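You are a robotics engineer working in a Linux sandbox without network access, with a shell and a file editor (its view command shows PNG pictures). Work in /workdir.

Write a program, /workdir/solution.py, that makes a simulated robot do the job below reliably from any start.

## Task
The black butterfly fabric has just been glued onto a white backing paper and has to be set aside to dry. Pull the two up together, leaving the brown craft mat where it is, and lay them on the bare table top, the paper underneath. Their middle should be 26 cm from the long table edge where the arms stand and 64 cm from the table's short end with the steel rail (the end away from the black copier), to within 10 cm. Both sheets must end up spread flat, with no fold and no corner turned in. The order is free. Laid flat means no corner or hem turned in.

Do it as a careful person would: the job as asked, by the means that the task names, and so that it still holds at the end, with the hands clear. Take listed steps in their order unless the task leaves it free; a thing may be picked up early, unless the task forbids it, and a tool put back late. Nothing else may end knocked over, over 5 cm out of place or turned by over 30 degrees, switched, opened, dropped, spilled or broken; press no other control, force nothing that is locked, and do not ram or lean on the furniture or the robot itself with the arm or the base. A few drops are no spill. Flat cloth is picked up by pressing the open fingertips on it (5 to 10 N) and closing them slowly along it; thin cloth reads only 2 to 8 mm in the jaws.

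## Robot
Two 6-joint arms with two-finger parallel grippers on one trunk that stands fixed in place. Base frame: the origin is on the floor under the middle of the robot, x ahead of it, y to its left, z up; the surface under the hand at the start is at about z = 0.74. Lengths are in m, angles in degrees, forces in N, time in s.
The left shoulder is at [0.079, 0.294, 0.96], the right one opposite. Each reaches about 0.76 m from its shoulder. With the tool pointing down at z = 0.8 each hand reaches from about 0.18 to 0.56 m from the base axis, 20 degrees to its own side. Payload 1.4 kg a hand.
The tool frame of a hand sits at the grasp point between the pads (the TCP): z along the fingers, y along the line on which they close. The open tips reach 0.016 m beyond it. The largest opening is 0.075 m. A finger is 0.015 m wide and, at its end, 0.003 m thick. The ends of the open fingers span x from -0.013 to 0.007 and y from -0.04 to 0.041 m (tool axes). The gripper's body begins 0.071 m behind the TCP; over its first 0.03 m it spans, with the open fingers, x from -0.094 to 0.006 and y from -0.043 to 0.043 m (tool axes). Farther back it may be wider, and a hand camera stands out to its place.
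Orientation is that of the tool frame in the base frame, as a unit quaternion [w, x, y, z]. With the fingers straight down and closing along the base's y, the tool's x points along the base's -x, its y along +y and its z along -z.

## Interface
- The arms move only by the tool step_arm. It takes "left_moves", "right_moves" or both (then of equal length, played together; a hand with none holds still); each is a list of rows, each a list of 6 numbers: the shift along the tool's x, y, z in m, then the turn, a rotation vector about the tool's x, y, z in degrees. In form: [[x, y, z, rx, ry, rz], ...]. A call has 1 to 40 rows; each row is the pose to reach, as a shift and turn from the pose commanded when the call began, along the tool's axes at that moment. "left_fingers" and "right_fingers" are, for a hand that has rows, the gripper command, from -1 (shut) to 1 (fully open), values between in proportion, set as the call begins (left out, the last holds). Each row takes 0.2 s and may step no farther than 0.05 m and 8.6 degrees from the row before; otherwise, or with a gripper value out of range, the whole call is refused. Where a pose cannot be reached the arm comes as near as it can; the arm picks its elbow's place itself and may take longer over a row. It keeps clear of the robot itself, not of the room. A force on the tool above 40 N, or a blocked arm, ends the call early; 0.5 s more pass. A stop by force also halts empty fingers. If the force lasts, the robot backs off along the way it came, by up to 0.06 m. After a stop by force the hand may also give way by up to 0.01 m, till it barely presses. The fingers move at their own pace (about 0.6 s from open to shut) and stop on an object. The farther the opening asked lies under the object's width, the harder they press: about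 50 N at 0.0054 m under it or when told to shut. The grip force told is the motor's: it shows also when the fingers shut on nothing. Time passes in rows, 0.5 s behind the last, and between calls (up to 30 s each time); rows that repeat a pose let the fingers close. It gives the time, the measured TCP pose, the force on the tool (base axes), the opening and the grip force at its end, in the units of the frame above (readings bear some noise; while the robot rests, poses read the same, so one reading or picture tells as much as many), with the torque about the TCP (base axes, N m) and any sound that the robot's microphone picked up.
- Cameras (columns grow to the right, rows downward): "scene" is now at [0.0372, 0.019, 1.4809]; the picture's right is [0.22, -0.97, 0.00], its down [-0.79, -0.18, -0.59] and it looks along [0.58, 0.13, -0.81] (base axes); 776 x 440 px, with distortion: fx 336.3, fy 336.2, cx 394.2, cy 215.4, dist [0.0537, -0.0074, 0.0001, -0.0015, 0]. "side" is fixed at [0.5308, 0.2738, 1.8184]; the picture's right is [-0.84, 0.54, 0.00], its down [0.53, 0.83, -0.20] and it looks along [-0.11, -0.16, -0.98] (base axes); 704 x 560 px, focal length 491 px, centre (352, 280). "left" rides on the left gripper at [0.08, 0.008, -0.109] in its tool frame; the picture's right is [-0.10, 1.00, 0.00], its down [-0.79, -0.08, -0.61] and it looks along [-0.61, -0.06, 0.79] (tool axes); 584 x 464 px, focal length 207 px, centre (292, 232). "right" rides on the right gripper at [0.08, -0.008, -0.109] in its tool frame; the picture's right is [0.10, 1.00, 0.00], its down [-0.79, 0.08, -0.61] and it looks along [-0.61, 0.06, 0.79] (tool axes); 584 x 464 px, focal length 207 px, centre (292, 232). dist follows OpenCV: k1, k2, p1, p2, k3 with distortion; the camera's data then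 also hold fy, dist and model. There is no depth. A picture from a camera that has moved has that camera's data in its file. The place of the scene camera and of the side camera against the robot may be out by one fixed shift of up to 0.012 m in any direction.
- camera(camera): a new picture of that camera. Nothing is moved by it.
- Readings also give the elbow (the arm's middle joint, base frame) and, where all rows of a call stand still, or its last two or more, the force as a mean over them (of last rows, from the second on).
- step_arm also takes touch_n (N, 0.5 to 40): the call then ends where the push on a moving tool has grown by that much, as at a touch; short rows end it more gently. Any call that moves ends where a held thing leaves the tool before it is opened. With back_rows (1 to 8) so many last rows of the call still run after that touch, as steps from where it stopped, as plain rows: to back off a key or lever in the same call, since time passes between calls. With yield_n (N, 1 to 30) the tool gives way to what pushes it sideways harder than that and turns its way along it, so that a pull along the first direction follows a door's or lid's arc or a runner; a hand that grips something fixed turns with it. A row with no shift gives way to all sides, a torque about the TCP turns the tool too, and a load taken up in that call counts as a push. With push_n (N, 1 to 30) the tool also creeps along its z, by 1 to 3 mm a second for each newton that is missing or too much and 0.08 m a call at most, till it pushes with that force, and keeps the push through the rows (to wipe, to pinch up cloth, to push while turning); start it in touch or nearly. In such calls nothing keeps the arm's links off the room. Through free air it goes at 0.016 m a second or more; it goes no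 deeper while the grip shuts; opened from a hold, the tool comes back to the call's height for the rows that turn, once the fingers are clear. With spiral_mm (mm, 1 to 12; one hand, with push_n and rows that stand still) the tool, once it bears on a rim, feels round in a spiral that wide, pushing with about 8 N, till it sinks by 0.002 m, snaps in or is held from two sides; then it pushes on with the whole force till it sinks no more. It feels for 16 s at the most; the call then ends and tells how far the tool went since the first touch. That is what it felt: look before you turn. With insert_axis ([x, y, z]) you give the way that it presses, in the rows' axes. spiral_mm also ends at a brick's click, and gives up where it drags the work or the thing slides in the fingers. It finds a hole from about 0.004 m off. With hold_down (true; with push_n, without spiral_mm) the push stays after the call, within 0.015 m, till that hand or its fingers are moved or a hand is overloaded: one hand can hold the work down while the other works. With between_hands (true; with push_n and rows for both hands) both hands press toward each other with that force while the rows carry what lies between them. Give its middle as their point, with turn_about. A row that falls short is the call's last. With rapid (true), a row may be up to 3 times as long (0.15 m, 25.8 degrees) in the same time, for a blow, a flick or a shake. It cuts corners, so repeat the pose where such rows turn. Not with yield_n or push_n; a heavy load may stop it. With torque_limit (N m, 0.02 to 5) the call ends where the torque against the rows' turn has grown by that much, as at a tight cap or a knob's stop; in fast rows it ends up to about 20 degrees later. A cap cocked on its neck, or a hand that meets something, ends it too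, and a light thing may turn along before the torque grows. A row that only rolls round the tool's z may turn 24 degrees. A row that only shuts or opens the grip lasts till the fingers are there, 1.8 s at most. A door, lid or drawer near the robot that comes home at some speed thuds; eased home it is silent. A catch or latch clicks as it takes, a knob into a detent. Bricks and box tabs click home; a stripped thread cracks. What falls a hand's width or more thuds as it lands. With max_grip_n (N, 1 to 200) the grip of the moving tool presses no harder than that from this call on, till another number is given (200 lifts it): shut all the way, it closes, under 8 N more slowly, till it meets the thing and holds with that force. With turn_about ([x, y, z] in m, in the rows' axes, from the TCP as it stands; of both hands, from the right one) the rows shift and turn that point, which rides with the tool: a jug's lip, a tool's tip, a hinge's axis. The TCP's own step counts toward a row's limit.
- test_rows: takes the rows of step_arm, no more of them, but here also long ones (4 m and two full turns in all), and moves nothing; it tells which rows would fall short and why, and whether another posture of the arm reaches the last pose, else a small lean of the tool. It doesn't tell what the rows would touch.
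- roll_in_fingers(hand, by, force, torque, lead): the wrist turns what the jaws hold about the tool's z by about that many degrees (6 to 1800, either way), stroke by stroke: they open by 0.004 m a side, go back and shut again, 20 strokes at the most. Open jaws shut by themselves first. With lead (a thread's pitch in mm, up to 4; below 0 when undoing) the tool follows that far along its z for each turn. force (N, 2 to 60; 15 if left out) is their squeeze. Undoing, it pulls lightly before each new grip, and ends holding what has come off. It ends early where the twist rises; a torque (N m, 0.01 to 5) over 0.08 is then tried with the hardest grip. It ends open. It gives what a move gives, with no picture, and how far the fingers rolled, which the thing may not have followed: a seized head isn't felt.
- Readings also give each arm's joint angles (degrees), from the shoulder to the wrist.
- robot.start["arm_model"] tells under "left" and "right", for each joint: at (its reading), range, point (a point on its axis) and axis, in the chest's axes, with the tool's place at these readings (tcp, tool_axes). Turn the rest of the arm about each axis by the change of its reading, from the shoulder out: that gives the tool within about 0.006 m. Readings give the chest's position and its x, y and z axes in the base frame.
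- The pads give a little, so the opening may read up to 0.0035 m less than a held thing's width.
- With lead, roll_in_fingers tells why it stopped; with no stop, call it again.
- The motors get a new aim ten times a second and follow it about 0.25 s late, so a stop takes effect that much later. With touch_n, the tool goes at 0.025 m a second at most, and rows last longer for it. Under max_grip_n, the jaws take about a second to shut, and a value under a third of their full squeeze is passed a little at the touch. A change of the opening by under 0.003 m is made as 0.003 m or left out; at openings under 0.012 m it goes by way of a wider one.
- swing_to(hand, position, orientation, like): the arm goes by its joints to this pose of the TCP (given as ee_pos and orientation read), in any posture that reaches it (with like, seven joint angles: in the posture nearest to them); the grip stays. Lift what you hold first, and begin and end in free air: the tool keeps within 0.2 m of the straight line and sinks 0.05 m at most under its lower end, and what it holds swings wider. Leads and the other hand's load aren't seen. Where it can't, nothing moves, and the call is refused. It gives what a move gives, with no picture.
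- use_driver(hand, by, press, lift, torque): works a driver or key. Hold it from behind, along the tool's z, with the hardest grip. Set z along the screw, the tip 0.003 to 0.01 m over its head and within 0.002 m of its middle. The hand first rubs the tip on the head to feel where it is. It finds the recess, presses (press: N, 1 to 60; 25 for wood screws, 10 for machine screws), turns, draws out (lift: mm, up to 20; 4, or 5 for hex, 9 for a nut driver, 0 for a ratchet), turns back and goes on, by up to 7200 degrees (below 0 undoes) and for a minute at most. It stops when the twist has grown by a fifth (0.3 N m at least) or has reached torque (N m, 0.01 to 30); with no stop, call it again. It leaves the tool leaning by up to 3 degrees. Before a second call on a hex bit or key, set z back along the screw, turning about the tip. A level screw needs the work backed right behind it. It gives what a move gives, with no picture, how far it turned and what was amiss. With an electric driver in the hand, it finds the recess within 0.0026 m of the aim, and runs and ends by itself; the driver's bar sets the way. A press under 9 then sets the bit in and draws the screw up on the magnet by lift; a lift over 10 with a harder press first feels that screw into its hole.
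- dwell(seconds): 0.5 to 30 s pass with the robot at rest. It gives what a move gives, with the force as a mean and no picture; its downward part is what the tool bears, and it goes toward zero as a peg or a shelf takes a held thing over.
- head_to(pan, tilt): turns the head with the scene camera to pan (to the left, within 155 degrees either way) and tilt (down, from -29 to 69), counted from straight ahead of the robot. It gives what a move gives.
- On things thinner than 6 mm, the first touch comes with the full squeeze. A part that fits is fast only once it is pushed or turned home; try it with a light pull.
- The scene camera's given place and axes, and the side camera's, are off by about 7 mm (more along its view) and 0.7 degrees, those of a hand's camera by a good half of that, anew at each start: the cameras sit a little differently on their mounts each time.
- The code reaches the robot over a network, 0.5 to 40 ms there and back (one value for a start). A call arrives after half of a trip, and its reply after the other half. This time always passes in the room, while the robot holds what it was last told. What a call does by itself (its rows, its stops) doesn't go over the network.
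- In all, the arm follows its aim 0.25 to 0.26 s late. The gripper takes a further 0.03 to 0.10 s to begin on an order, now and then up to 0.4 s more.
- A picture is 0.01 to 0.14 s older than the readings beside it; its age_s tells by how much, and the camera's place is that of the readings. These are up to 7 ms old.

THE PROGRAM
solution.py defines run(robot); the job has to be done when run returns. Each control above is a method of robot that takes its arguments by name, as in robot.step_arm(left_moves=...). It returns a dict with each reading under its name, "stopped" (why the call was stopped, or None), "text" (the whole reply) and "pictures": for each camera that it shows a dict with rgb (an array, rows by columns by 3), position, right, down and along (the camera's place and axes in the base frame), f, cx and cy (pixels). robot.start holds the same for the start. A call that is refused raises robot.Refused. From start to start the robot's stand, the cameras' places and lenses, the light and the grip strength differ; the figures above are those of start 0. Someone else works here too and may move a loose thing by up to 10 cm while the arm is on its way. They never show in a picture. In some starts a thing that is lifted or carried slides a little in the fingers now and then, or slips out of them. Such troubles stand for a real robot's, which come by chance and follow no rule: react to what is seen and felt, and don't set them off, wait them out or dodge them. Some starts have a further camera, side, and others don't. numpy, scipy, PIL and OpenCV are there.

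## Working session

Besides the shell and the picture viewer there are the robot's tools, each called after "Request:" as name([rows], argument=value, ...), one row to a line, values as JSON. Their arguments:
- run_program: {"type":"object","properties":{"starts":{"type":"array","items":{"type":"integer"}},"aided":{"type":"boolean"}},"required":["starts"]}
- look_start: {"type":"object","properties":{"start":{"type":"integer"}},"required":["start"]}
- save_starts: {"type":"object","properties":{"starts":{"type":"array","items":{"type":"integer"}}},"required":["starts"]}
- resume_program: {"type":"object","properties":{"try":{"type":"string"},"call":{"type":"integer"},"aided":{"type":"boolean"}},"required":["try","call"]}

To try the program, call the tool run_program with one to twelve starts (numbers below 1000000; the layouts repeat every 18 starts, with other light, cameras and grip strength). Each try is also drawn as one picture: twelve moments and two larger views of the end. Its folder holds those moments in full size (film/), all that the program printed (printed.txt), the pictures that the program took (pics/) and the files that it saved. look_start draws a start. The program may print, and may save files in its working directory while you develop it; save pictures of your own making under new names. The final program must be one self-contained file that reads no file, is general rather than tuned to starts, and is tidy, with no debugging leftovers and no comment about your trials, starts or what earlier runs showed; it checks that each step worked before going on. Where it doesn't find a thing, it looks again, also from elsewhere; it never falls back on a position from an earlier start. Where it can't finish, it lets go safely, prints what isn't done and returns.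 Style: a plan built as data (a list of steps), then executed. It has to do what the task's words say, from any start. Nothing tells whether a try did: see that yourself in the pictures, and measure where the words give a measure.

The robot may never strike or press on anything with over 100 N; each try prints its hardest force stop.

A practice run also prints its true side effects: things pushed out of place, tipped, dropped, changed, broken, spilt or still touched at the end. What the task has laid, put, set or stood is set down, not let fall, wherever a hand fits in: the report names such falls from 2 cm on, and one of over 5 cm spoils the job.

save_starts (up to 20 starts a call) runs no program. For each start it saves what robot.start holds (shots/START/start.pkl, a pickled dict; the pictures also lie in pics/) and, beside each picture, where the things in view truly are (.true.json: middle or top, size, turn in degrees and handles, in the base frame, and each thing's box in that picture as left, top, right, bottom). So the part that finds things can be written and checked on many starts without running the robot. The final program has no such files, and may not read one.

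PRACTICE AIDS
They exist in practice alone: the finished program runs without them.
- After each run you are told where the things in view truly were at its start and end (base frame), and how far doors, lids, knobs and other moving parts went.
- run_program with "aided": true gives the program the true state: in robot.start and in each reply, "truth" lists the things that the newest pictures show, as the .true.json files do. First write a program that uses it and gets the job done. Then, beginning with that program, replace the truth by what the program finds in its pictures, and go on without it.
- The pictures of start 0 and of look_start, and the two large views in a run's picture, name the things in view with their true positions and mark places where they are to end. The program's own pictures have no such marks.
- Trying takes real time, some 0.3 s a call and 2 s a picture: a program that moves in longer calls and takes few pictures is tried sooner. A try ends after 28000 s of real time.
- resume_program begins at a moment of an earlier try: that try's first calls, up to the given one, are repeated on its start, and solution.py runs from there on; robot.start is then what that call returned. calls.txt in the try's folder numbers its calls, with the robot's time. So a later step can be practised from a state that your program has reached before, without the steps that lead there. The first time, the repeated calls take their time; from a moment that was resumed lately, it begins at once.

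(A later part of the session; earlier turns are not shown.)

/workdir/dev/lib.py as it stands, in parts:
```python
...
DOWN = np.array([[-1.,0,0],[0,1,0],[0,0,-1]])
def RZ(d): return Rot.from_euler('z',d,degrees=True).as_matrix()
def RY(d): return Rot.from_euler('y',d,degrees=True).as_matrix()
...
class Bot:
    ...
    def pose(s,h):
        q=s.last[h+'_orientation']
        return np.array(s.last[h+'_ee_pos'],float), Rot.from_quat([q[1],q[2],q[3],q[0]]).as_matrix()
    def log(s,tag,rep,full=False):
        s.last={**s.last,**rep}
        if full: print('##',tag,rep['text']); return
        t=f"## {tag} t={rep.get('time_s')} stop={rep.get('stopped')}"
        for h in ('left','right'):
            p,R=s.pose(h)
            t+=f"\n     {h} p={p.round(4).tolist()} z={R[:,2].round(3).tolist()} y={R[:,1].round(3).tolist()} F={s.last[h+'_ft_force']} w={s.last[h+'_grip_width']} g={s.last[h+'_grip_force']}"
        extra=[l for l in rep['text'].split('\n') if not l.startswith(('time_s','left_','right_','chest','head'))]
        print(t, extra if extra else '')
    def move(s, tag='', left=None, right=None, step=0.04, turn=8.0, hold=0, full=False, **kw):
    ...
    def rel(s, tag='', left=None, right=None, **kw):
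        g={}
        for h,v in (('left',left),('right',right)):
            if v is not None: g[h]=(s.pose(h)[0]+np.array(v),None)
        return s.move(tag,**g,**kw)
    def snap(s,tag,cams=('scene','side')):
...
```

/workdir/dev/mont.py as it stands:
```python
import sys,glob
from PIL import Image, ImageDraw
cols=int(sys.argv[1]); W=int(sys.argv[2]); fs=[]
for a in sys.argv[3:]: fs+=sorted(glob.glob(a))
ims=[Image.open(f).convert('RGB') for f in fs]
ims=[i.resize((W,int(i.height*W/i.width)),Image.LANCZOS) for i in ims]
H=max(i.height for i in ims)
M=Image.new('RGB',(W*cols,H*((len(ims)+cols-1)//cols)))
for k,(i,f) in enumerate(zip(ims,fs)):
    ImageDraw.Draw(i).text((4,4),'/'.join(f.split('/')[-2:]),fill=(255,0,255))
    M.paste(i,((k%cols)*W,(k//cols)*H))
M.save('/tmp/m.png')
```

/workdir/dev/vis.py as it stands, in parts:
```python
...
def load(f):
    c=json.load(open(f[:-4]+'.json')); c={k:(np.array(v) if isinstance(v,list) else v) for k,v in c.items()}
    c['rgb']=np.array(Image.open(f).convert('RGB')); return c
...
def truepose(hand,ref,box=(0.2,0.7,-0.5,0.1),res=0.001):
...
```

View /tmp/m.png

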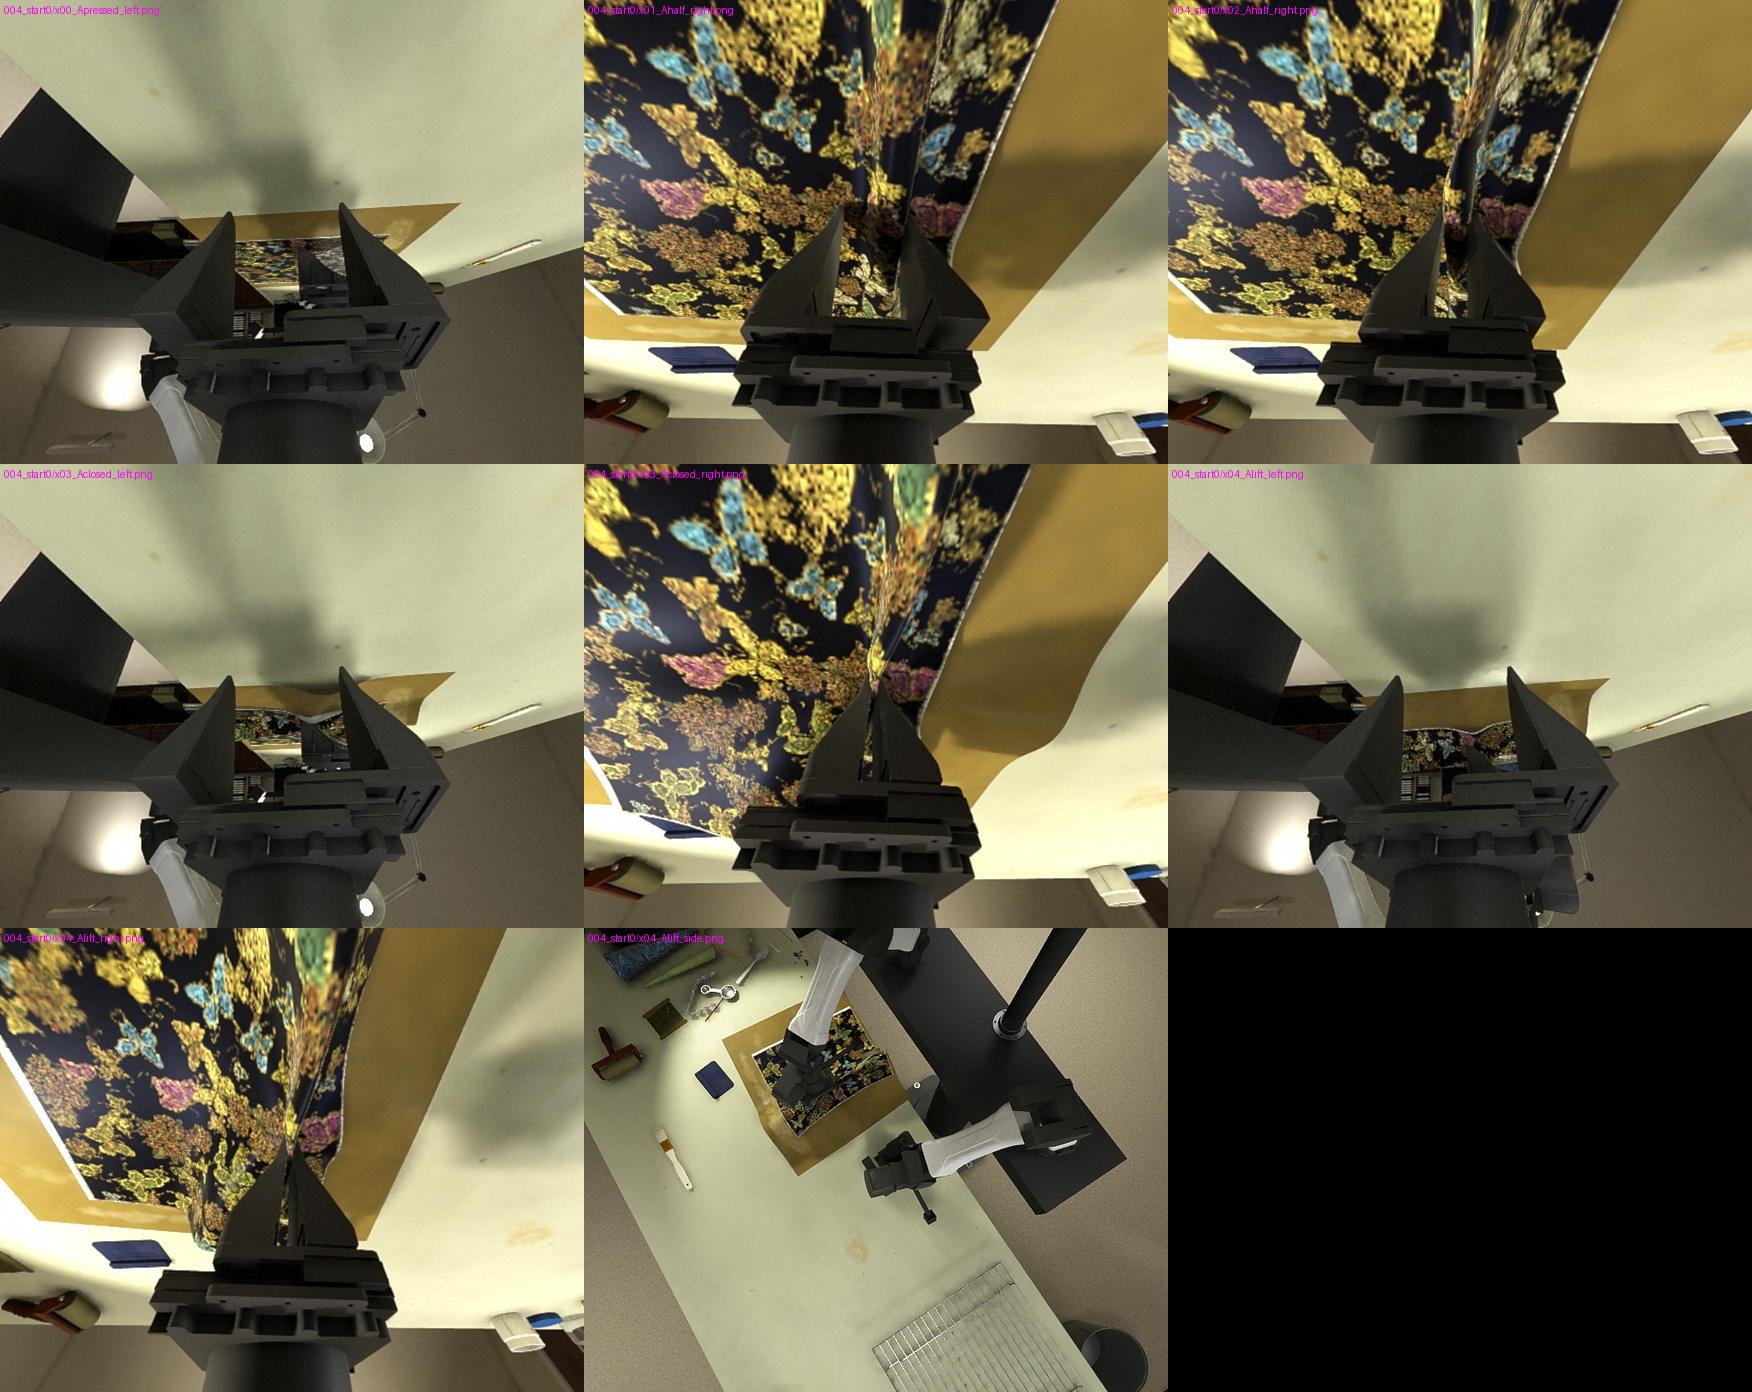

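```bash
cd /workdir/dev; cat >> lib.py <<'EOF'
def tilted(az,t,roll=0): return RZ(az)@RY(-t)@RZ(roll)@DOWN
def down_axis(b,h): return (b.pose(h)[1].T@np.array([0,0,-1.])).tolist()
EOF
cat > e4.py <<'EOF'
def run(robot):
    b=Bot(robot)
    robot.head_to(pan=0,tilt=58)
    RL=tilted(-47,20)
    b.move('above',left=([0.40,-0.07,0.82],RL),right=([0.41,-0.425,0.82],DOWN),left_fingers=-1,right_fingers=-1)
    b.move('above',left=([0.40,-0.075,0.768],RL),right=([0.41,-0.425,0.768],DOWN),hold=1)
    b.snap('above',('left','right','side'))
    b.rel('pushR',right=[0,0,0],hold=10,push_n=10,hold_down=True)
    b.rel('pushL',left=[0,0,0],hold=10,push_n=3,insert_axis=down_axis(b,'left'))
    b.snap('pressed',('scene',))
    b.rel('slide',left=[0,0.04,0],step=0.008,push_n=3,insert_axis=down_axis(b,'left'))
    b.snap('slid1',('scene',))
    b.rel('slide',left=[0.02,0.11,0],step=0.01,push_n=3,insert_axis=down_axis(b,'left'))
    b.snap('slid2',('scene','side','left'))
    b.rel('up',left=[0,0,0.06])
    b.snap('up',('scene',))
EOF
cat lib.py e4.py > ../solution.py
cat > pr.sh <<'EOF'
#!/bin/bash
grep -v -E "^(chest|head|left_elbow|right_elbow|.*joint angles)|butterfly fabric" $1/printed.txt | sed -E 's/\[?"(left|right) joints allow[^"]*"[],]?//g' | cut -c1-${2:-220}
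EOF
chmod +x pr.sh
```

```text
(no output)
```

Request:
run_program(starts=[0], aided=true)

```text
start 0: the program ran to its end; ended at 17 s after 17 calls; force stops 0; side effects: craft mat is still touched; picture: runs/005_start0/film.png
truly, at the start (base frame, m): backing paper middle [0.41, -0.216, 0.74], its own corners [[0.567, -0.042, 0.74], [0.253, -0.042, 0.74], [0.253, -0.39, 0.74], [0.567, -0.39, 0.74]], 100% lying open; craft table gluing end top [0.51, 0.26, 0.74], turned 180.0 degrees; butterfly fabric middle [0.41, -0.213, 0.741], its own corners [[0.567, -0.042, 0.741], [0.253, -0.042, 0.741], [0.253, -0.384, 0.741], [0.567, -0.384, 0.741]], 100% lying open; craft mat middle [0.438, -0.205, 0.74], its own corners [[0.623, 0.048, 0.74], [0.245, 0.042, 0.74], [0.253, -0.458, 0.74], [0.631, -0.452, 0.74]], 100% lying open
truly, at the end (base frame, m): backing paper middle [0.424, -0.079, 0.74], its own corners [[0.587, 0.089, 0.74], [0.273, 0.1, 0.74], [0.261, -0.248, 0.74], [0.575, -0.258, 0.74]], 100% lying open; craft table gluing end top [0.51, 0.26, 0.74], turned 180.0 degrees; butterfly fabric middle [0.424, -0.077, 0.741], its own corners [[0.587, 0.089, 0.741], [0.273, 0.1, 0.741], [0.261, -0.242, 0.741], [0.575, -0.253, 0.741]], 100% lying open; square acrylic block middle [0.448, -0.586, 0.744], turned -153.0 degrees; plastic spoon middle [0.412, -0.591, 0.746], turned 23.0 degrees; measuring spoon middle [0.535, -0.567, 0.747], turned -39.0 degrees; stirring stick middle [0.571, -0.528, 0.742], turned -154.0 degrees; daisy trim strand middle [0.568, -0.534, 0.755], turned -9.0 degrees; lace daisy middle [0.589, -0.537, 0.75], turned to -0.0 degrees (shut -100.0, open 100.0); lace daisy middle [0.395, -0.634, 0.75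], turned to 0.0 degrees (shut -100.0, open 100.0); craft mat middle [0.44, -0.205, 0.74], its own corners [[0.626, 0.046, 0.74], [0.248, 0.043, 0.74], [0.253, -0.457, 0.74], [0.631, -0.454, 0.74]], 100% lying open; lace daisy middle [0.61, -0.539, 0.75], turned to -0.0 degrees (shut -100.0, open 100.0); lace daisy middle [0.526, -0.625, 0.75], turned to -0.0 degrees (shut -100.0, open 100.0); lace daisy middle [0.547, -0.627, 0.75], turned to 0.0 degrees (shut -100.0, open 100.0); lace daisy middle [0.63, -0.542, 0.75], turned to 0.0 degrees (shut -100.0, open 100.0); long acrylic block middle [0.31, -0.649, 0.746], turned -166.0 degrees
truly, parts that move: lace daisy turns from -100 (shut) to 100 (open) degrees: 0 at the start, 0 to 0 on the way, 0 at the end; lace daisy turns from -100 (shut) to 100 (open) degrees: -0 at the start, -0 to -0 on the way, -0 at the end; lace daisy turns from -100 (shut) to 100 (open) degrees: 0 at the start, 0 to 0 on the way, 0 at the end; lace daisy turns from -100 (shut) to 100 (open) degrees: -0 at the start, -0 to -0 on the way, -0 at the end; lace daisy turns from -100 (shut) to 100 (open) degrees: -0 at the start, -0 to -0 on the way, -0 at the end; lace daisy turns from -100 (shut) to 100 (open) degrees: 0 at the start, 0 to 0 on the way, 0 at the end; lace daisy turns from -100 (shut) to 100 (open) degrees: 0 at the start, 0 to 0 on the way, 0 at the end
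0.74], [0.246, 0.042, 0.74], [0.253, -0.458, 0.74], [0.631, -0.453, 0.74]] top 0.74 open 1.0
## slide t=12.5 stop=None
     left p=[0.4135, -0.0726, 0.7608] z=[0.288, -0.36, -0.887] y=[0.747, 0.665, -0.027] F=[3.5, -8.0, 5.7] w=0.0 g=35.3
     right p=[0.4149, -0.4269, 0.7551] z=[0.01, -0.008, -1.0] y=[-0.002, 1.0, -0.008] F=[-2.4, 2.0, 12.8] w=0.0 g=38.3 ["left joints allow a turn about the tool's z of: [120.0, -120.0]"]
    T slid1 backing paper [0.414, -0.214, 0.74] [[0.575, -0.044, 0.74], [0.262, -0.036, 0.74], [0.253, -0.384, 0.74], [0.567, -0.391, 0.74]] top 0.741 open 1.0
    T slid1 butterfly fabric [0.414, -0.211, 0.741] [[0.575, -0.044, 0.741], [0.262, -0.036, 0.741], [0.253, -0.378, 0.741], [0.567, -0.386, 0.741]] top 0.742 open 1.0
    T slid1 craft mat [0.442, -0.205, 0.74] [[0.631, 0.044, 0.74], [0.253, 0.045, 0.74], [0.253, -0.455, 0.74], [0.631, -0.456, 0.74]] top 0.74 open 1.0
## slide t=15.6 stop=None
     left p=[0.4453, 0.038, 0.7591] z=[0.327, -0.368, -0.871] y=[0.748, 0.663, 0.001] F=[1.3, -5.0, 5.4] w=0.0 g=34.8
     right p=[0.4149, -0.4269, 0.7551] z=[0.008, -0.008, -1.0] y=[0.0, 1.0, -0.008] F=[-2.7, 0.5, 11.8] w=0.0 g=38.3 ["left joints allow a turn about the tool's z of: [100.0, -140.0]"]
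    T slid2 backing paper [0.433, -0.104, 0.74] [[0.611, 0.049, 0.74], [0.299, 0.089, 0.74], [0.255, -0.256, 0.74], [0.567, -0.296, 0.74]] top 0.741 open 1.0
    T slid2 butterfly fabric [0.433, -0.101, 0.741] [[0.611, 0.049, 0.741], [0.299, 0.089, 0.741], [0.256, -0.251, 0.741], [0.568, -0.29, 0.741]] top 0.742 open 1.0
    T slid2 craft mat [0.442, -0.205, 0.74] [[0.632, 0.044, 0.74], [0.254, 0.045, 0.74], [0.253, -0.455, 0.74], [0.631, -0.456, 0.74]] top 0.74 open 1.0
## up t=17.1 stop=None
     left p=[0.4179, 0.0668, 0.7786] z=[0.21, -0.244, -0.947] y=[0.733, 0.68, -0.013] F=[0.3, -0.7, -3.5] w=0.0 g=35.1
     right p=[0.4148, -0.427, 0.7551] z=[0.008, -0.008, -1.0] y=[0.0, 1.0, -0.008] F=[-4.1, 1.6, 14.6] w=0.0 g=38.0 ["left joints allow a turn about the tool's z of: [100.0, -130.0]"]
    T up backing paper [0.424, -0.079, 0.74] [[0.587, 0.089, 0.74], [0.273, 0.1, 0.74], [0.261, -0.248, 0.74], [0.575, -0.258, 0.74]] top 0.74 open 1.0
    T up butterfly fabric [0.424, -0.077, 0.741] [[0.587, 0.089, 0.741], [0.273, 0.1, 0.741], [0.261, -0.242, 0.741], [0.575, -0.253, 0.741]] top 0.741 open 1.0
    T up craft mat [0.44, -0.205, 0.74] [[0.626, 0.046, 0.74], [0.248, 0.043, 0.74], [0.253, -0.457, 0.74], [0.631, -0.454, 0.74]] top 0.74 open 1.0
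```

```bash
cd /workdir; dev/pr.sh runs/005_start0 | head -22; cat runs/005_start0/calls.txt | tr '\n' ';'; python3 dev/mont.py 3 584 runs/005_start0/x00*.png runs/005_start0/x03*.png
```

```text
## above t=3.5 stop=None
     left p=[0.3996, -0.067, 0.8228] z=[0.235, -0.251, -0.939] y=[0.728, 0.686, -0.002] F=[-7.5, 8.4, 0.6] w=0.0 g=35.2
     right p=[0.4082, -0.4239, 0.822] z=[-0.0, -0.006, -1.0] y=[0.004, 1.0, -0.006] F=[-7.7, 2.9, 0.3] w=0.0 g=38.4  
## above t=4.6 stop=None
     left p=[0.4038, -0.0793, 0.7732] z=[0.242, -0.262, -0.934] y=[0.734, 0.679, -0.001] F=[-0.5, -0.1, 1.2] w=0.0 g=35.7
     right p=[0.4151, -0.4276, 0.771] z=[0.012, -0.01, -1.0] y=[0.002, 1.0, -0.01] F=[1.3, 0.6, 0.8] w=0.0 g=39.1  
    T above backing paper [0.41, -0.216, 0.74] [[0.567, -0.042, 0.74], [0.253, -0.042, 0.74], [0.253, -0.39, 0.74], [0.567, -0.39, 0.74]] top 0.74 open 1.0
    T above craft mat [0.438, -0.205, 0.74] [[0.623, 0.048, 0.74], [0.245, 0.042, 0.74], [0.253, -0.458, 0.74], [0.631, -0.452, 0.74]] top 0.74 open 1.0
## pushR t=7.9 stop=None
     left p=[0.4036, -0.0793, 0.7729] z=[0.242, -0.262, -0.934] y=[0.734, 0.679, -0.001] F=[-0.4, 1.0, 1.3] w=0.0 g=35.8
     right p=[0.4147, -0.4274, 0.7553] z=[0.012, -0.01, -1.0] y=[0.0, 1.0, -0.01] F=[-3.5, 1.5, 11.2] w=0.0 g=39.2 
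## pushL t=10.6 stop=None
     left p=[0.4049, -0.0811, 0.7612] z=[0.248, -0.263, -0.933] y=[0.733, 0.681, 0.003] F=[-0.7, 2.1, 5.2] w=0.0 g=35.2
     right p=[0.4148, -0.4273, 0.7551] z=[0.01, -0.01, -1.0] y=[0.0, 1.0, -0.01] F=[-3.5, 2.2, 10.6] w=0.0 g=38.5 
    T pressed backing paper [0.411, -0.217, 0.74] [[0.568, -0.043, 0.74], [0.254, -0.042, 0.74], [0.253, -0.39, 0.74], [0.567, -0.391, 0.74]] top 0.741 open 1.0
    T pressed craft mat [0.439, -0.206, 0.74] [[0.624, 0.047, 0.74], [0.246, 0.042, 0.74], [0.253, -0.458, 0.74], [0.631, -0.453, 0.74]] top 0.74 open 1.0
## slide t=12.5 stop=None
     left p=[0.4135, -0.0726, 0.7608] z=[0.288, -0.36, -0.887] y=[0.747, 0.665, -0.027] F=[3.5, -8.0, 5.7] w=0.0 g=35.3
     right p=[0.4149, -0.4269, 0.7551] z=[0.01, -0.008, -1.0] y=[-0.002, 1.0, -0.008] F=[-2.4, 2.0, 12.8] w=0.0 g=38.3 
    T slid1 backing paper [0.414, -0.214, 0.74] [[0.575, -0.044, 0.74], [0.262, -0.036, 0.74], [0.253, -0.384, 0.74], [0.567, -0.391, 0.74]] top 0.741 open 1.0
    T slid1 craft mat [0.442, -0.205, 0.74] [[0.631, 0.044, 0.74], [0.253, 0.045, 0.74], [0.253, -0.455, 0.74], [0.631, -0.456, 0.74]] top 0.74 open 1.0
## slide t=15.6 stop=None
1 1.2 s head_to;2 3.5 s step_arm;3 4.6 s step_arm;4 4.6 s camera;5 4.8 s camera;6 5.0 s camera;7 7.9 s step_arm;8 10.6 s step_arm;9 10.6 s camera;10 12.5 s step_arm;11 12.5 s camera;12 15.6 s step_arm;13 15.7 s camera;14 15.9 s camera;15 16.1 s camera;16 17.1 s step_arm;17 17.1 s camera;
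```

View /tmp/m.png

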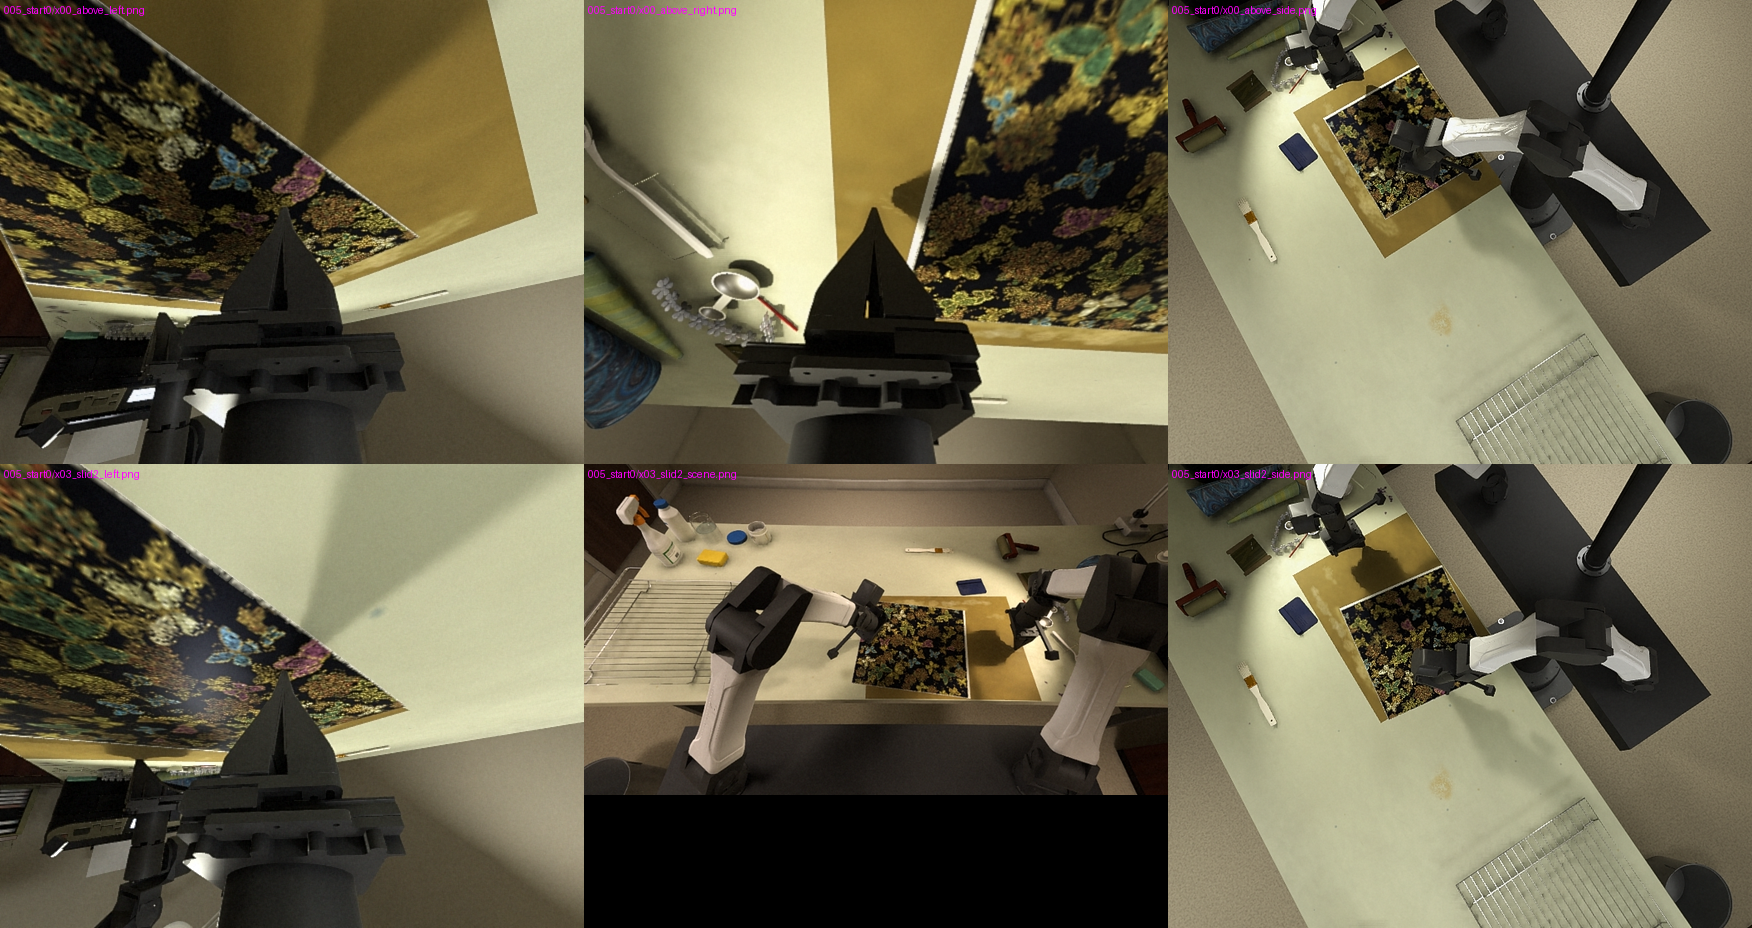

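```bash
cd /workdir/dev; cat > e5.py <<'EOF'
def run(robot):
    b=Bot(robot)
    R=RZ(-90)@DOWN
    b.move('above',left=([0.43,0.072,0.80],R),left_fingers=1)
    b.move('above',left=([0.43,0.072,0.77],R),hold=1)
    b.move('above',left=([0.43,0.072,0.765],R),hold=1)
    b.snap('above',('left','scene'))
    b.rel('push',left=[0,0,0],hold=10,push_n=10)
    for f in (0.6,0.2,-0.2,-0.6,-1):
        b.rel(f'close{f}',left=[0,0,0],hold=1,push_n=10,left_fingers=f)
        if f in (0.2,): b.snap('half',('left',))
    b.snap('closed',('left','side'))
    b.rel('lift',left=[0,0,0.09],step=0.015)
    b.snap('lift',('left','side','right','scene'))
    b.move('lift',left=([0.44,0.12,0.92],R),step=0.02)
    b.snap('lift2',('left','side','right','scene'))
    b.move('carry',left=([0.49,0.36,0.86],R),step=0.02)
    b.snap('carry',('left','side','right','scene'))
    b.move('lower',left=([0.50,0.41,0.765],R),step=0.015)
    b.snap('lower',('left','side'))
    b.rel('open',left=[0,0,0],hold=3,left_fingers=1)
    b.snap('open',('left','side'))
    b.rel('up',left=[0,0,0.1])
    b.snap('end',('left','side'))
EOF
cat lib.py e5.py > ../solution.py
```

```text
(no output)
```

Request:
resume_program(try="005_start0", call=17, aided=true)

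```text
start 0: the program ran to its end; ended at 55 s after 38 calls; force stops 0; side effects: craft mat is still touched; picture: runs/006_start0/film.png
truly, at the start (base frame, m): backing paper middle [0.41, -0.216, 0.74], its own corners [[0.567, -0.042, 0.74], [0.253, -0.042, 0.74], [0.253, -0.39, 0.74], [0.567, -0.39, 0.74]], 100% lying open; craft table gluing end top [0.51, 0.26, 0.74], turned 180.0 degrees; butterfly fabric middle [0.41, -0.213, 0.741], its own corners [[0.567, -0.042, 0.741], [0.253, -0.042, 0.741], [0.253, -0.384, 0.741], [0.567, -0.384, 0.741]], 100% lying open; craft mat middle [0.438, -0.205, 0.74], its own corners [[0.623, 0.048, 0.74], [0.245, 0.042, 0.74], [0.253, -0.458, 0.74], [0.631, -0.452, 0.74]], 100% lying open
truly, at the end (base frame, m): backing paper middle [0.439, -0.08, 0.74], its own corners [[0.618, 0.071, 0.74], [0.307, 0.113, 0.74], [0.26, -0.231, 0.74], [0.571, -0.274, 0.74]], 100% lying open; craft table gluing end top [0.51, 0.26, 0.74], turned 180.0 degrees; butterfly fabric middle [0.44, -0.077, 0.741], its own corners [[0.618, 0.071, 0.741], [0.307, 0.113, 0.741], [0.261, -0.225, 0.741], [0.572, -0.268, 0.741]], 100% lying open; square acrylic block middle [0.448, -0.586, 0.744], turned -153.0 degrees; plastic spoon middle [0.412, -0.591, 0.746], turned 23.0 degrees; measuring spoon middle [0.535, -0.567, 0.747], turned -39.0 degrees; stirring stick middle [0.571, -0.528, 0.742], turned -154.0 degrees; daisy trim strand middle [0.568, -0.534, 0.755], turned -9.0 degrees; lace daisy middle [0.589, -0.537, 0.75], turned to -0.0 degrees (shut -100.0, open 100.0); craft mat middle [0.44, -0.205, 0.74], its own corners [[0.626, 0.046, 0.74], [0.248, 0.043, 0.74], [0.253, -0.457, 0.74], [0.631, -0.454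, 0.74]], 100% lying open; lace daisy middle [0.61, -0.539, 0.75], turned to -0.0 degrees (shut -100.0, open 100.0); lace daisy middle [0.526, -0.625, 0.75], turned to -0.0 degrees (shut -100.0, open 100.0); lace daisy middle [0.547, -0.627, 0.75], turned to 0.0 degrees (shut -100.0, open 100.0); lace daisy middle [0.63, -0.542, 0.75], turned to 0.0 degrees (shut -100.0, open 100.0); long acrylic block middle [0.31, -0.649, 0.746], turned -166.0 degrees; lace daisy middle [0.567, -0.625, 0.75], turned to -0.0 degrees (shut -100.0, open 100.0)
truly, parts that move: lace daisy turns from -100 (shut) to 100 (open) degrees: 0 at the start, 0 to 0 on the way, 0 at the end; lace daisy turns from -100 (shut) to 100 (open) degrees: -0 at the start, -0 to -0 on the way, -0 at the end; lace daisy turns from -100 (shut) to 100 (open) degrees: 0 at the start, 0 to 0 on the way, 0 at the end; lace daisy turns from -100 (shut) to 100 (open) degrees: -0 at the start, -0 to -0 on the way, -0 at the end; lace daisy turns from -100 (shut) to 100 (open) degrees: -0 at the start, -0 to -0 on the way, -0 at the end; lace daisy turns from -100 (shut) to 100 (open) degrees: 0 at the start, 0 to 0 on the way, 0 at the end; lace daisy turns from -100 (shut) to 100 (open) degrees: 0 at the start, 0 to 0 on the way, 0 at the end; lace daisy turns from -100 (shut) to 100 (open) degrees: -0 at the start, -0 to -0 on the way, -0 at the end
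205, 0.74] [[0.626, 0.046, 0.74], [0.248, 0.043, 0.74], [0.253, -0.457, 0.74], [0.631, -0.454, 0.74]] top 0.74 open 1.0
## lower t=51.5 stop=None
     left p=[0.5028, 0.408, 0.7665] z=[0.006, -0.006, -1.0] y=[1.0, 0.003, 0.006] F=[-4.5, -1.9, 2.0] w=0.0001 g=0.1
     right p=[0.4149, -0.4271, 0.7552] z=[0.006, -0.01, -1.0] y=[0.0, 1.0, -0.01] F=[-1.9, 0.3, 12.7] w=0.0 g=38.8 ["left joints allow a turn about the tool's z of: [10.0, -220.0]"]
    T lower backing paper [0.439, -0.08, 0.74] [[0.618, 0.071, 0.74], [0.307, 0.113, 0.74], [0.26, -0.231, 0.74], [0.571, -0.274, 0.74]] top 0.74 open 1.0
    T lower butterfly fabric [0.44, -0.077, 0.741] [[0.618, 0.071, 0.741], [0.307, 0.113, 0.741], [0.261, -0.225, 0.741], [0.572, -0.268, 0.741]] top 0.741 open 1.0
    T lower craft mat [0.44, -0.205, 0.74] [[0.626, 0.046, 0.74], [0.248, 0.043, 0.74], [0.253, -0.457, 0.74], [0.631, -0.454, 0.74]] top 0.74 open 1.0
## open t=53.6 stop=None
     left p=[0.5039, 0.4082, 0.7663] z=[0.008, -0.006, -1.0] y=[1.0, 0.003, 0.008] F=[-2.3, -1.3, 1.8] w=0.075 g=0.0
     right p=[0.4149, -0.4271, 0.7552] z=[0.006, -0.01, -1.0] y=[0.0, 1.0, -0.01] F=[-2.2, 0.2, 12.3] w=0.0 g=38.6 ["left joints allow a turn about the tool's z of: [10.0, -220.0]"]
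    T open backing paper [0.439, -0.08, 0.74] [[0.618, 0.071, 0.74], [0.307, 0.113, 0.74], [0.26, -0.231, 0.74], [0.571, -0.274, 0.74]] top 0.74 open 1.0
    T open butterfly fabric [0.44, -0.077, 0.741] [[0.618, 0.071, 0.741], [0.307, 0.113, 0.741], [0.261, -0.225, 0.741], [0.572, -0.268, 0.741]] top 0.741 open 1.0
    T open craft mat [0.44, -0.205, 0.74] [[0.626, 0.046, 0.74], [0.248, 0.043, 0.74], [0.253, -0.457, 0.74], [0.631, -0.454, 0.74]] top 0.74 open 1.0
## up t=55.1 stop=None
     left p=[0.5009, 0.4079, 0.8553] z=[-0.011, -0.009, -1.0] y=[1.0, 0.003, -0.011] F=[3.4, -0.2, -2.4] w=0.075 g=0.0
     right p=[0.4149, -0.4271, 0.7552] z=[0.006, -0.01, -1.0] y=[0.0, 1.0, -0.01] F=[-1.8, 1.0, 12.0] w=0.0 g=38.8 ["left joints allow a turn about the tool's z of: [10.0, -220.0]"]
    T end backing paper [0.439, -0.08, 0.74] [[0.618, 0.071, 0.74], [0.307, 0.113, 0.74], [0.26, -0.231, 0.74], [0.571, -0.274, 0.74]] top 0.74 open 1.0
    T end butterfly fabric [0.44, -0.077, 0.741] [[0.618, 0.071, 0.741], [0.307, 0.113, 0.741], [0.261, -0.225, 0.741], [0.572, -0.268, 0.741]] top 0.741 open 1.0
    T end craft mat [0.44, -0.205, 0.74] [[0.626, 0.046, 0.74], [0.248, 0.043, 0.74], [0.253, -0.457, 0.74], [0.631, -0.454, 0.74]] top 0.74 open 1.0
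```

```bash
cd /workdir; dev/pr.sh runs/006_start0 | grep -v -E "craft mat|  right p" | head -32;  python3 dev/mont.py 3 584 runs/006_start0/x00*left.png runs/006_start0/x01*.png runs/006_start0/x02*left.png
```

```text
## above t=18.9 stop=None
     left p=[0.4363, 0.0717, 0.8132] z=[0.033, -0.018, -0.999] y=[0.999, 0.003, 0.032] F=[-1.0, 0.9, 1.2] w=0.0749 g=0.0
## above t=20.0 stop=None
     left p=[0.4326, 0.0721, 0.7737] z=[0.006, 0.003, -1.0] y=[1.0, -0.0, 0.006] F=[-0.7, 1.0, 1.1] w=0.0749 g=0.1
## above t=20.9 stop=None
     left p=[0.4285, 0.074, 0.7629] z=[-0.006, 0.008, -1.0] y=[1.0, -0.003, -0.006] F=[-3.5, 4.5, 1.7] w=0.0749 g=0.0
    T above backing paper [0.424, -0.079, 0.74] [[0.587, 0.089, 0.74], [0.273, 0.1, 0.74], [0.261, -0.248, 0.74], [0.575, -0.258, 0.74]] top 0.74 open 1.0
## push t=24.0 stop=None
     left p=[0.4287, 0.074, 0.7558] z=[-0.01, 0.01, -1.0] y=[1.0, -0.001, -0.01] F=[-3.0, 2.6, 11.0] w=0.075 g=0.1
## close0.6 t=25.1 stop=None
     left p=[0.4261, 0.0743, 0.7552] z=[-0.018, 0.016, -1.0] y=[1.0, -0.001, -0.018] F=[-3.2, 1.9, 11.0] w=0.0601 g=0.3
## close0.2 t=30.9 stop=None
     left p=[0.4245, 0.0752, 0.7549] z=[-0.023, 0.023, -0.999] y=[1.0, -0.003, -0.023] F=[-0.9, 0.7, 12.7] w=0.0452 g=0.4
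    T half backing paper [0.428, -0.079, 0.74] [[0.597, 0.083, 0.74], [0.284, 0.105, 0.74], [0.26, -0.242, 0.74], [0.573, -0.263, 0.74]] top 0.74 open 1.0
## close-0.2 t=32.4 stop=None
     left p=[0.4231, 0.0753, 0.7545] z=[-0.025, 0.028, -0.999] y=[1.0, -0.005, -0.026] F=[-2.1, 0.0, 12.8] w=0.0292 g=2.1
## close-0.6 t=34.0 stop=None
     left p=[0.4237, 0.0753, 0.7544] z=[-0.02, 0.037, -0.999] y=[1.0, -0.005, -0.02] F=[-1.6, -0.5, 13.4] w=0.0152 g=0.4
## close-1 t=39.7 stop=None
     left p=[0.4238, 0.0753, 0.7543] z=[-0.017, 0.037, -0.999] y=[1.0, -0.005, -0.017] F=[-1.5, -0.8, 14.1] w=0.0008 g=3.7
    T closed backing paper [0.439, -0.08, 0.74] [[0.618, 0.071, 0.74], [0.307, 0.113, 0.74], [0.26, -0.231, 0.74], [0.571, -0.274, 0.74]] top 0.741 open 1.0
## lift t=42.1 stop=stopped in row 5 (left hand): the held thing left the tool; the commanded pose is now the measured one
     left p=[0.4221, 0.0775, 0.7852] z=[-0.018, 0.03, -0.999] y=[1.0, -0.005, -0.018] F=[0.1, -0.2, -0.3] w=0.0001 g=0.1
    T lift backing paper [0.439, -0.08, 0.74] [[0.618, 0.071, 0.74], [0.307, 0.113, 0.74], [0.26, -0.231, 0.74], [0.571, -0.274, 0.74]] top 0.74 open 1.0
## lift t=44.9 stop=None
     left p=[0.4383, 0.1212, 0.9117] z=[-0.017, 0.014, -1.0] y=[1.0, 0.0, -0.017] F=[-4.6, 2.0, -2.9] w=0.0001 g=0.0
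    T lift2 backing paper [0.439, -0.08, 0.74] [[0.618, 0.071, 0.74], [0.307, 0.113, 0.74], [0.26, -0.231, 0.74], [0.571, -0.274, 0.74]] top 0.74 open 1.0
## carry t=48.7 stop=None
     left p=[0.489, 0.3577, 0.8675] z=[0.011, -0.008, -1.0] y=[1.0, 0.0, 0.011] F=[-6.1, -1.1, -0.8] w=0.0001 g=0.1
    T carry backing paper [0.439, -0.08, 0.74] [[0.618, 0.071, 0.74], [0.307, 0.113, 0.74], [0.26, -0.231, 0.74], [0.571, -0.274, 0.74]] top 0.74 open 1.0
## lower t=51.5 stop=None
     left p=[0.5028, 0.408, 0.7665] z=[0.006, -0.006, -1.0] y=[1.0, 0.003, 0.006] F=[-4.5, -1.9, 2.0] w=0.0001 g=0.1
```

View /tmp/m.png

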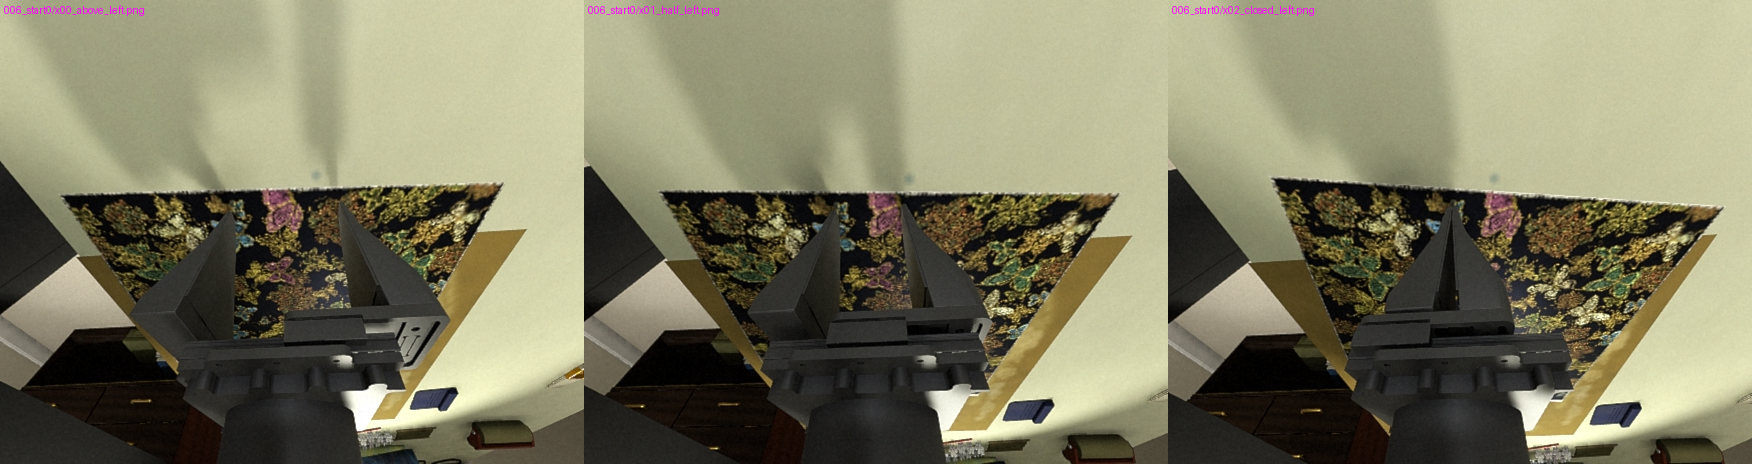

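```bash
cd /workdir/dev; python3 - <<'EOF'
from vis import *
ref=load('/workdir/runs/002_start0/x00_clear_scene.png'); ref2=load('/workdir/runs/002_start0/x00_clear_side.png')
def tp(hand,ref,res=0.001):
    box=(0.2,0.7,-0.5,0.2)
    return truepose(hand,ref,box,res)
for f in ('005_start0/x00_above_left','005_start0/x03_slid2_left','006_start0/x00_above_left','006_start0/x01_half_left','006_start0/x02_closed_left','004_start0/x01_Ahalf_right'):
    h=load('/workdir/runs/'+f+'.png')
    for r in (ref,ref2):
        try:
            n,k,dp,rv,dR,pos=tp(h,r)
            up=dR.T@np.array([0,0,1.])
            print(f,n,k,'up in read frame (deg)',np.degrees(up[:2]).round(2),'h',(pos[2]-h['position'][2]).round(4))
        except Exception as e: print(f,e)
EOF
cat ../runs/006_start0/calls.txt | tr '\n' ';'; ls ../runs/006_start0/ | head -20
```

```text
005_start0/x00_above_left 192 168 up in read frame (deg) [1.18 1.78] h -0.0027
005_start0/x00_above_left 196 179 up in read frame (deg) [1.37 1.6 ] h -0.0034
005_start0/x03_slid2_left 109 101 up in read frame (deg) [0.23 1.18] h -0.0002
005_start0/x03_slid2_left 111 104 up in read frame (deg) [0.31 0.99] h -0.0009
006_start0/x00_above_left 112 88 up in read frame (deg) [1.68 2.79] h 0.0039
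006_start0/x00_above_left 145 124 up in read frame (deg) [1.79 2.81] h 0.0042
006_start0/x01_half_left 100 83 up in read frame (deg) [1.7  2.99] h 0.0056
006_start0/x01_half_left 162 145 up in read frame (deg) [1.82 2.77] h 0.0054
006_start0/x02_closed_left 156 128 up in read frame (deg) [1.75 3.03] h 0.0061
006_start0/x02_closed_left 195 181 up in read frame (deg) [1.89 2.93] h 0.0061
004_start0/x01_Ahalf_right 153 109 up in read frame (deg) [-0.17 -0.75] h -0.0032
004_start0/x01_Ahalf_right 172 133 up in read frame (deg) [-0.05 -0.79] h -0.0028
1 1.2 s head_to;2 3.5 s step_arm;3 4.6 s step_arm;4 4.6 s camera;5 4.8 s camera;6 5.0 s camera;7 7.9 s step_arm;8 10.6 s step_arm;9 10.6 s camera;10 12.5 s step_arm;11 12.5 s camera;12 15.6 s step_arm;13 15.7 s camera;14 15.9 s camera;15 16.1 s camera;16 17.1 s step_arm;17 17.1 s camera;18 18.9 s step_arm;19 20.0 s step_arm;20 20.9 s step_arm;21 20.9 s camera;22 21.1 s camera;23 24.0 s step_arm;24 25.1 s step_arm;25 30.9 s step_arm;26 30.9 s camera;27 32.4 s step_arm;28 34.0 s step_arm;29 39.7 s step_arm;30 39.7 s camera;31 39.9 s camera;32 42.1 s step_arm;33 42.1 s camera;34 42.3 s camera;35 42.5 s camera;36 42.6 s camera;37 44.9 s step_arm;38 44.9 s camera;39 45.1 s camera;40 45.3 s camera;41 45.4 s camera;42 48.7 s step_arm;43 48.7 s camera;44 48.9 s camera;45 49.1 s camera;46 49.2 s camera;47 51.5 s step_arm;48 51.5 s camera;49 51.7 s camera;50 53.6 s step_arm;51 53.6 s camera;52 53.8 s camera;53 55.1 s step_arm;54 55.1 s camera;55 55.3 s camera;calls.txt
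film
film.png
pics
printed.txt
solution.py
x00_above_left.json
x00_above_left.png
x00_above_scene.json
x00_above_scene.png
x01_half_left.json
x01_half_left.png
x02_closed_left.json
x02_closed_left.png
x02_closed_side.json
x02_closed_side.png
x03_lift_left.json
x03_lift_left.png
x03_lift_right.json
x03_lift_right.png
```

```bash
cd /workdir/dev; python3 - <<'EOF'
s=open('lib.py').read()
s=s.replace("""F={s.last[h+'_ft_force']} w=""","""F={s.last[h+'_ft_force']} M={s.last[h+'_ft_torque']} w=""")
open('lib.py','w').write(s)
EOF
cat > e6.py <<'EOF'
def run(robot):
    b=Bot(robot)
    b.log('start',robot.start)
    def tip(a,n=3,**kw):
        b.log(f'tip{a}',robot.step_arm(left_moves=[[0,0,0,a,0,0]]*n,**kw))
    for i in range(5): tip(1.0,push_n=10)
    for i in range(3): tip(-1.0,push_n=10)
    tip(0,6,push_n=10,yield_n=2)
EOF
cat lib.py e6.py > ../solution.py
```

```text
(no output)
```

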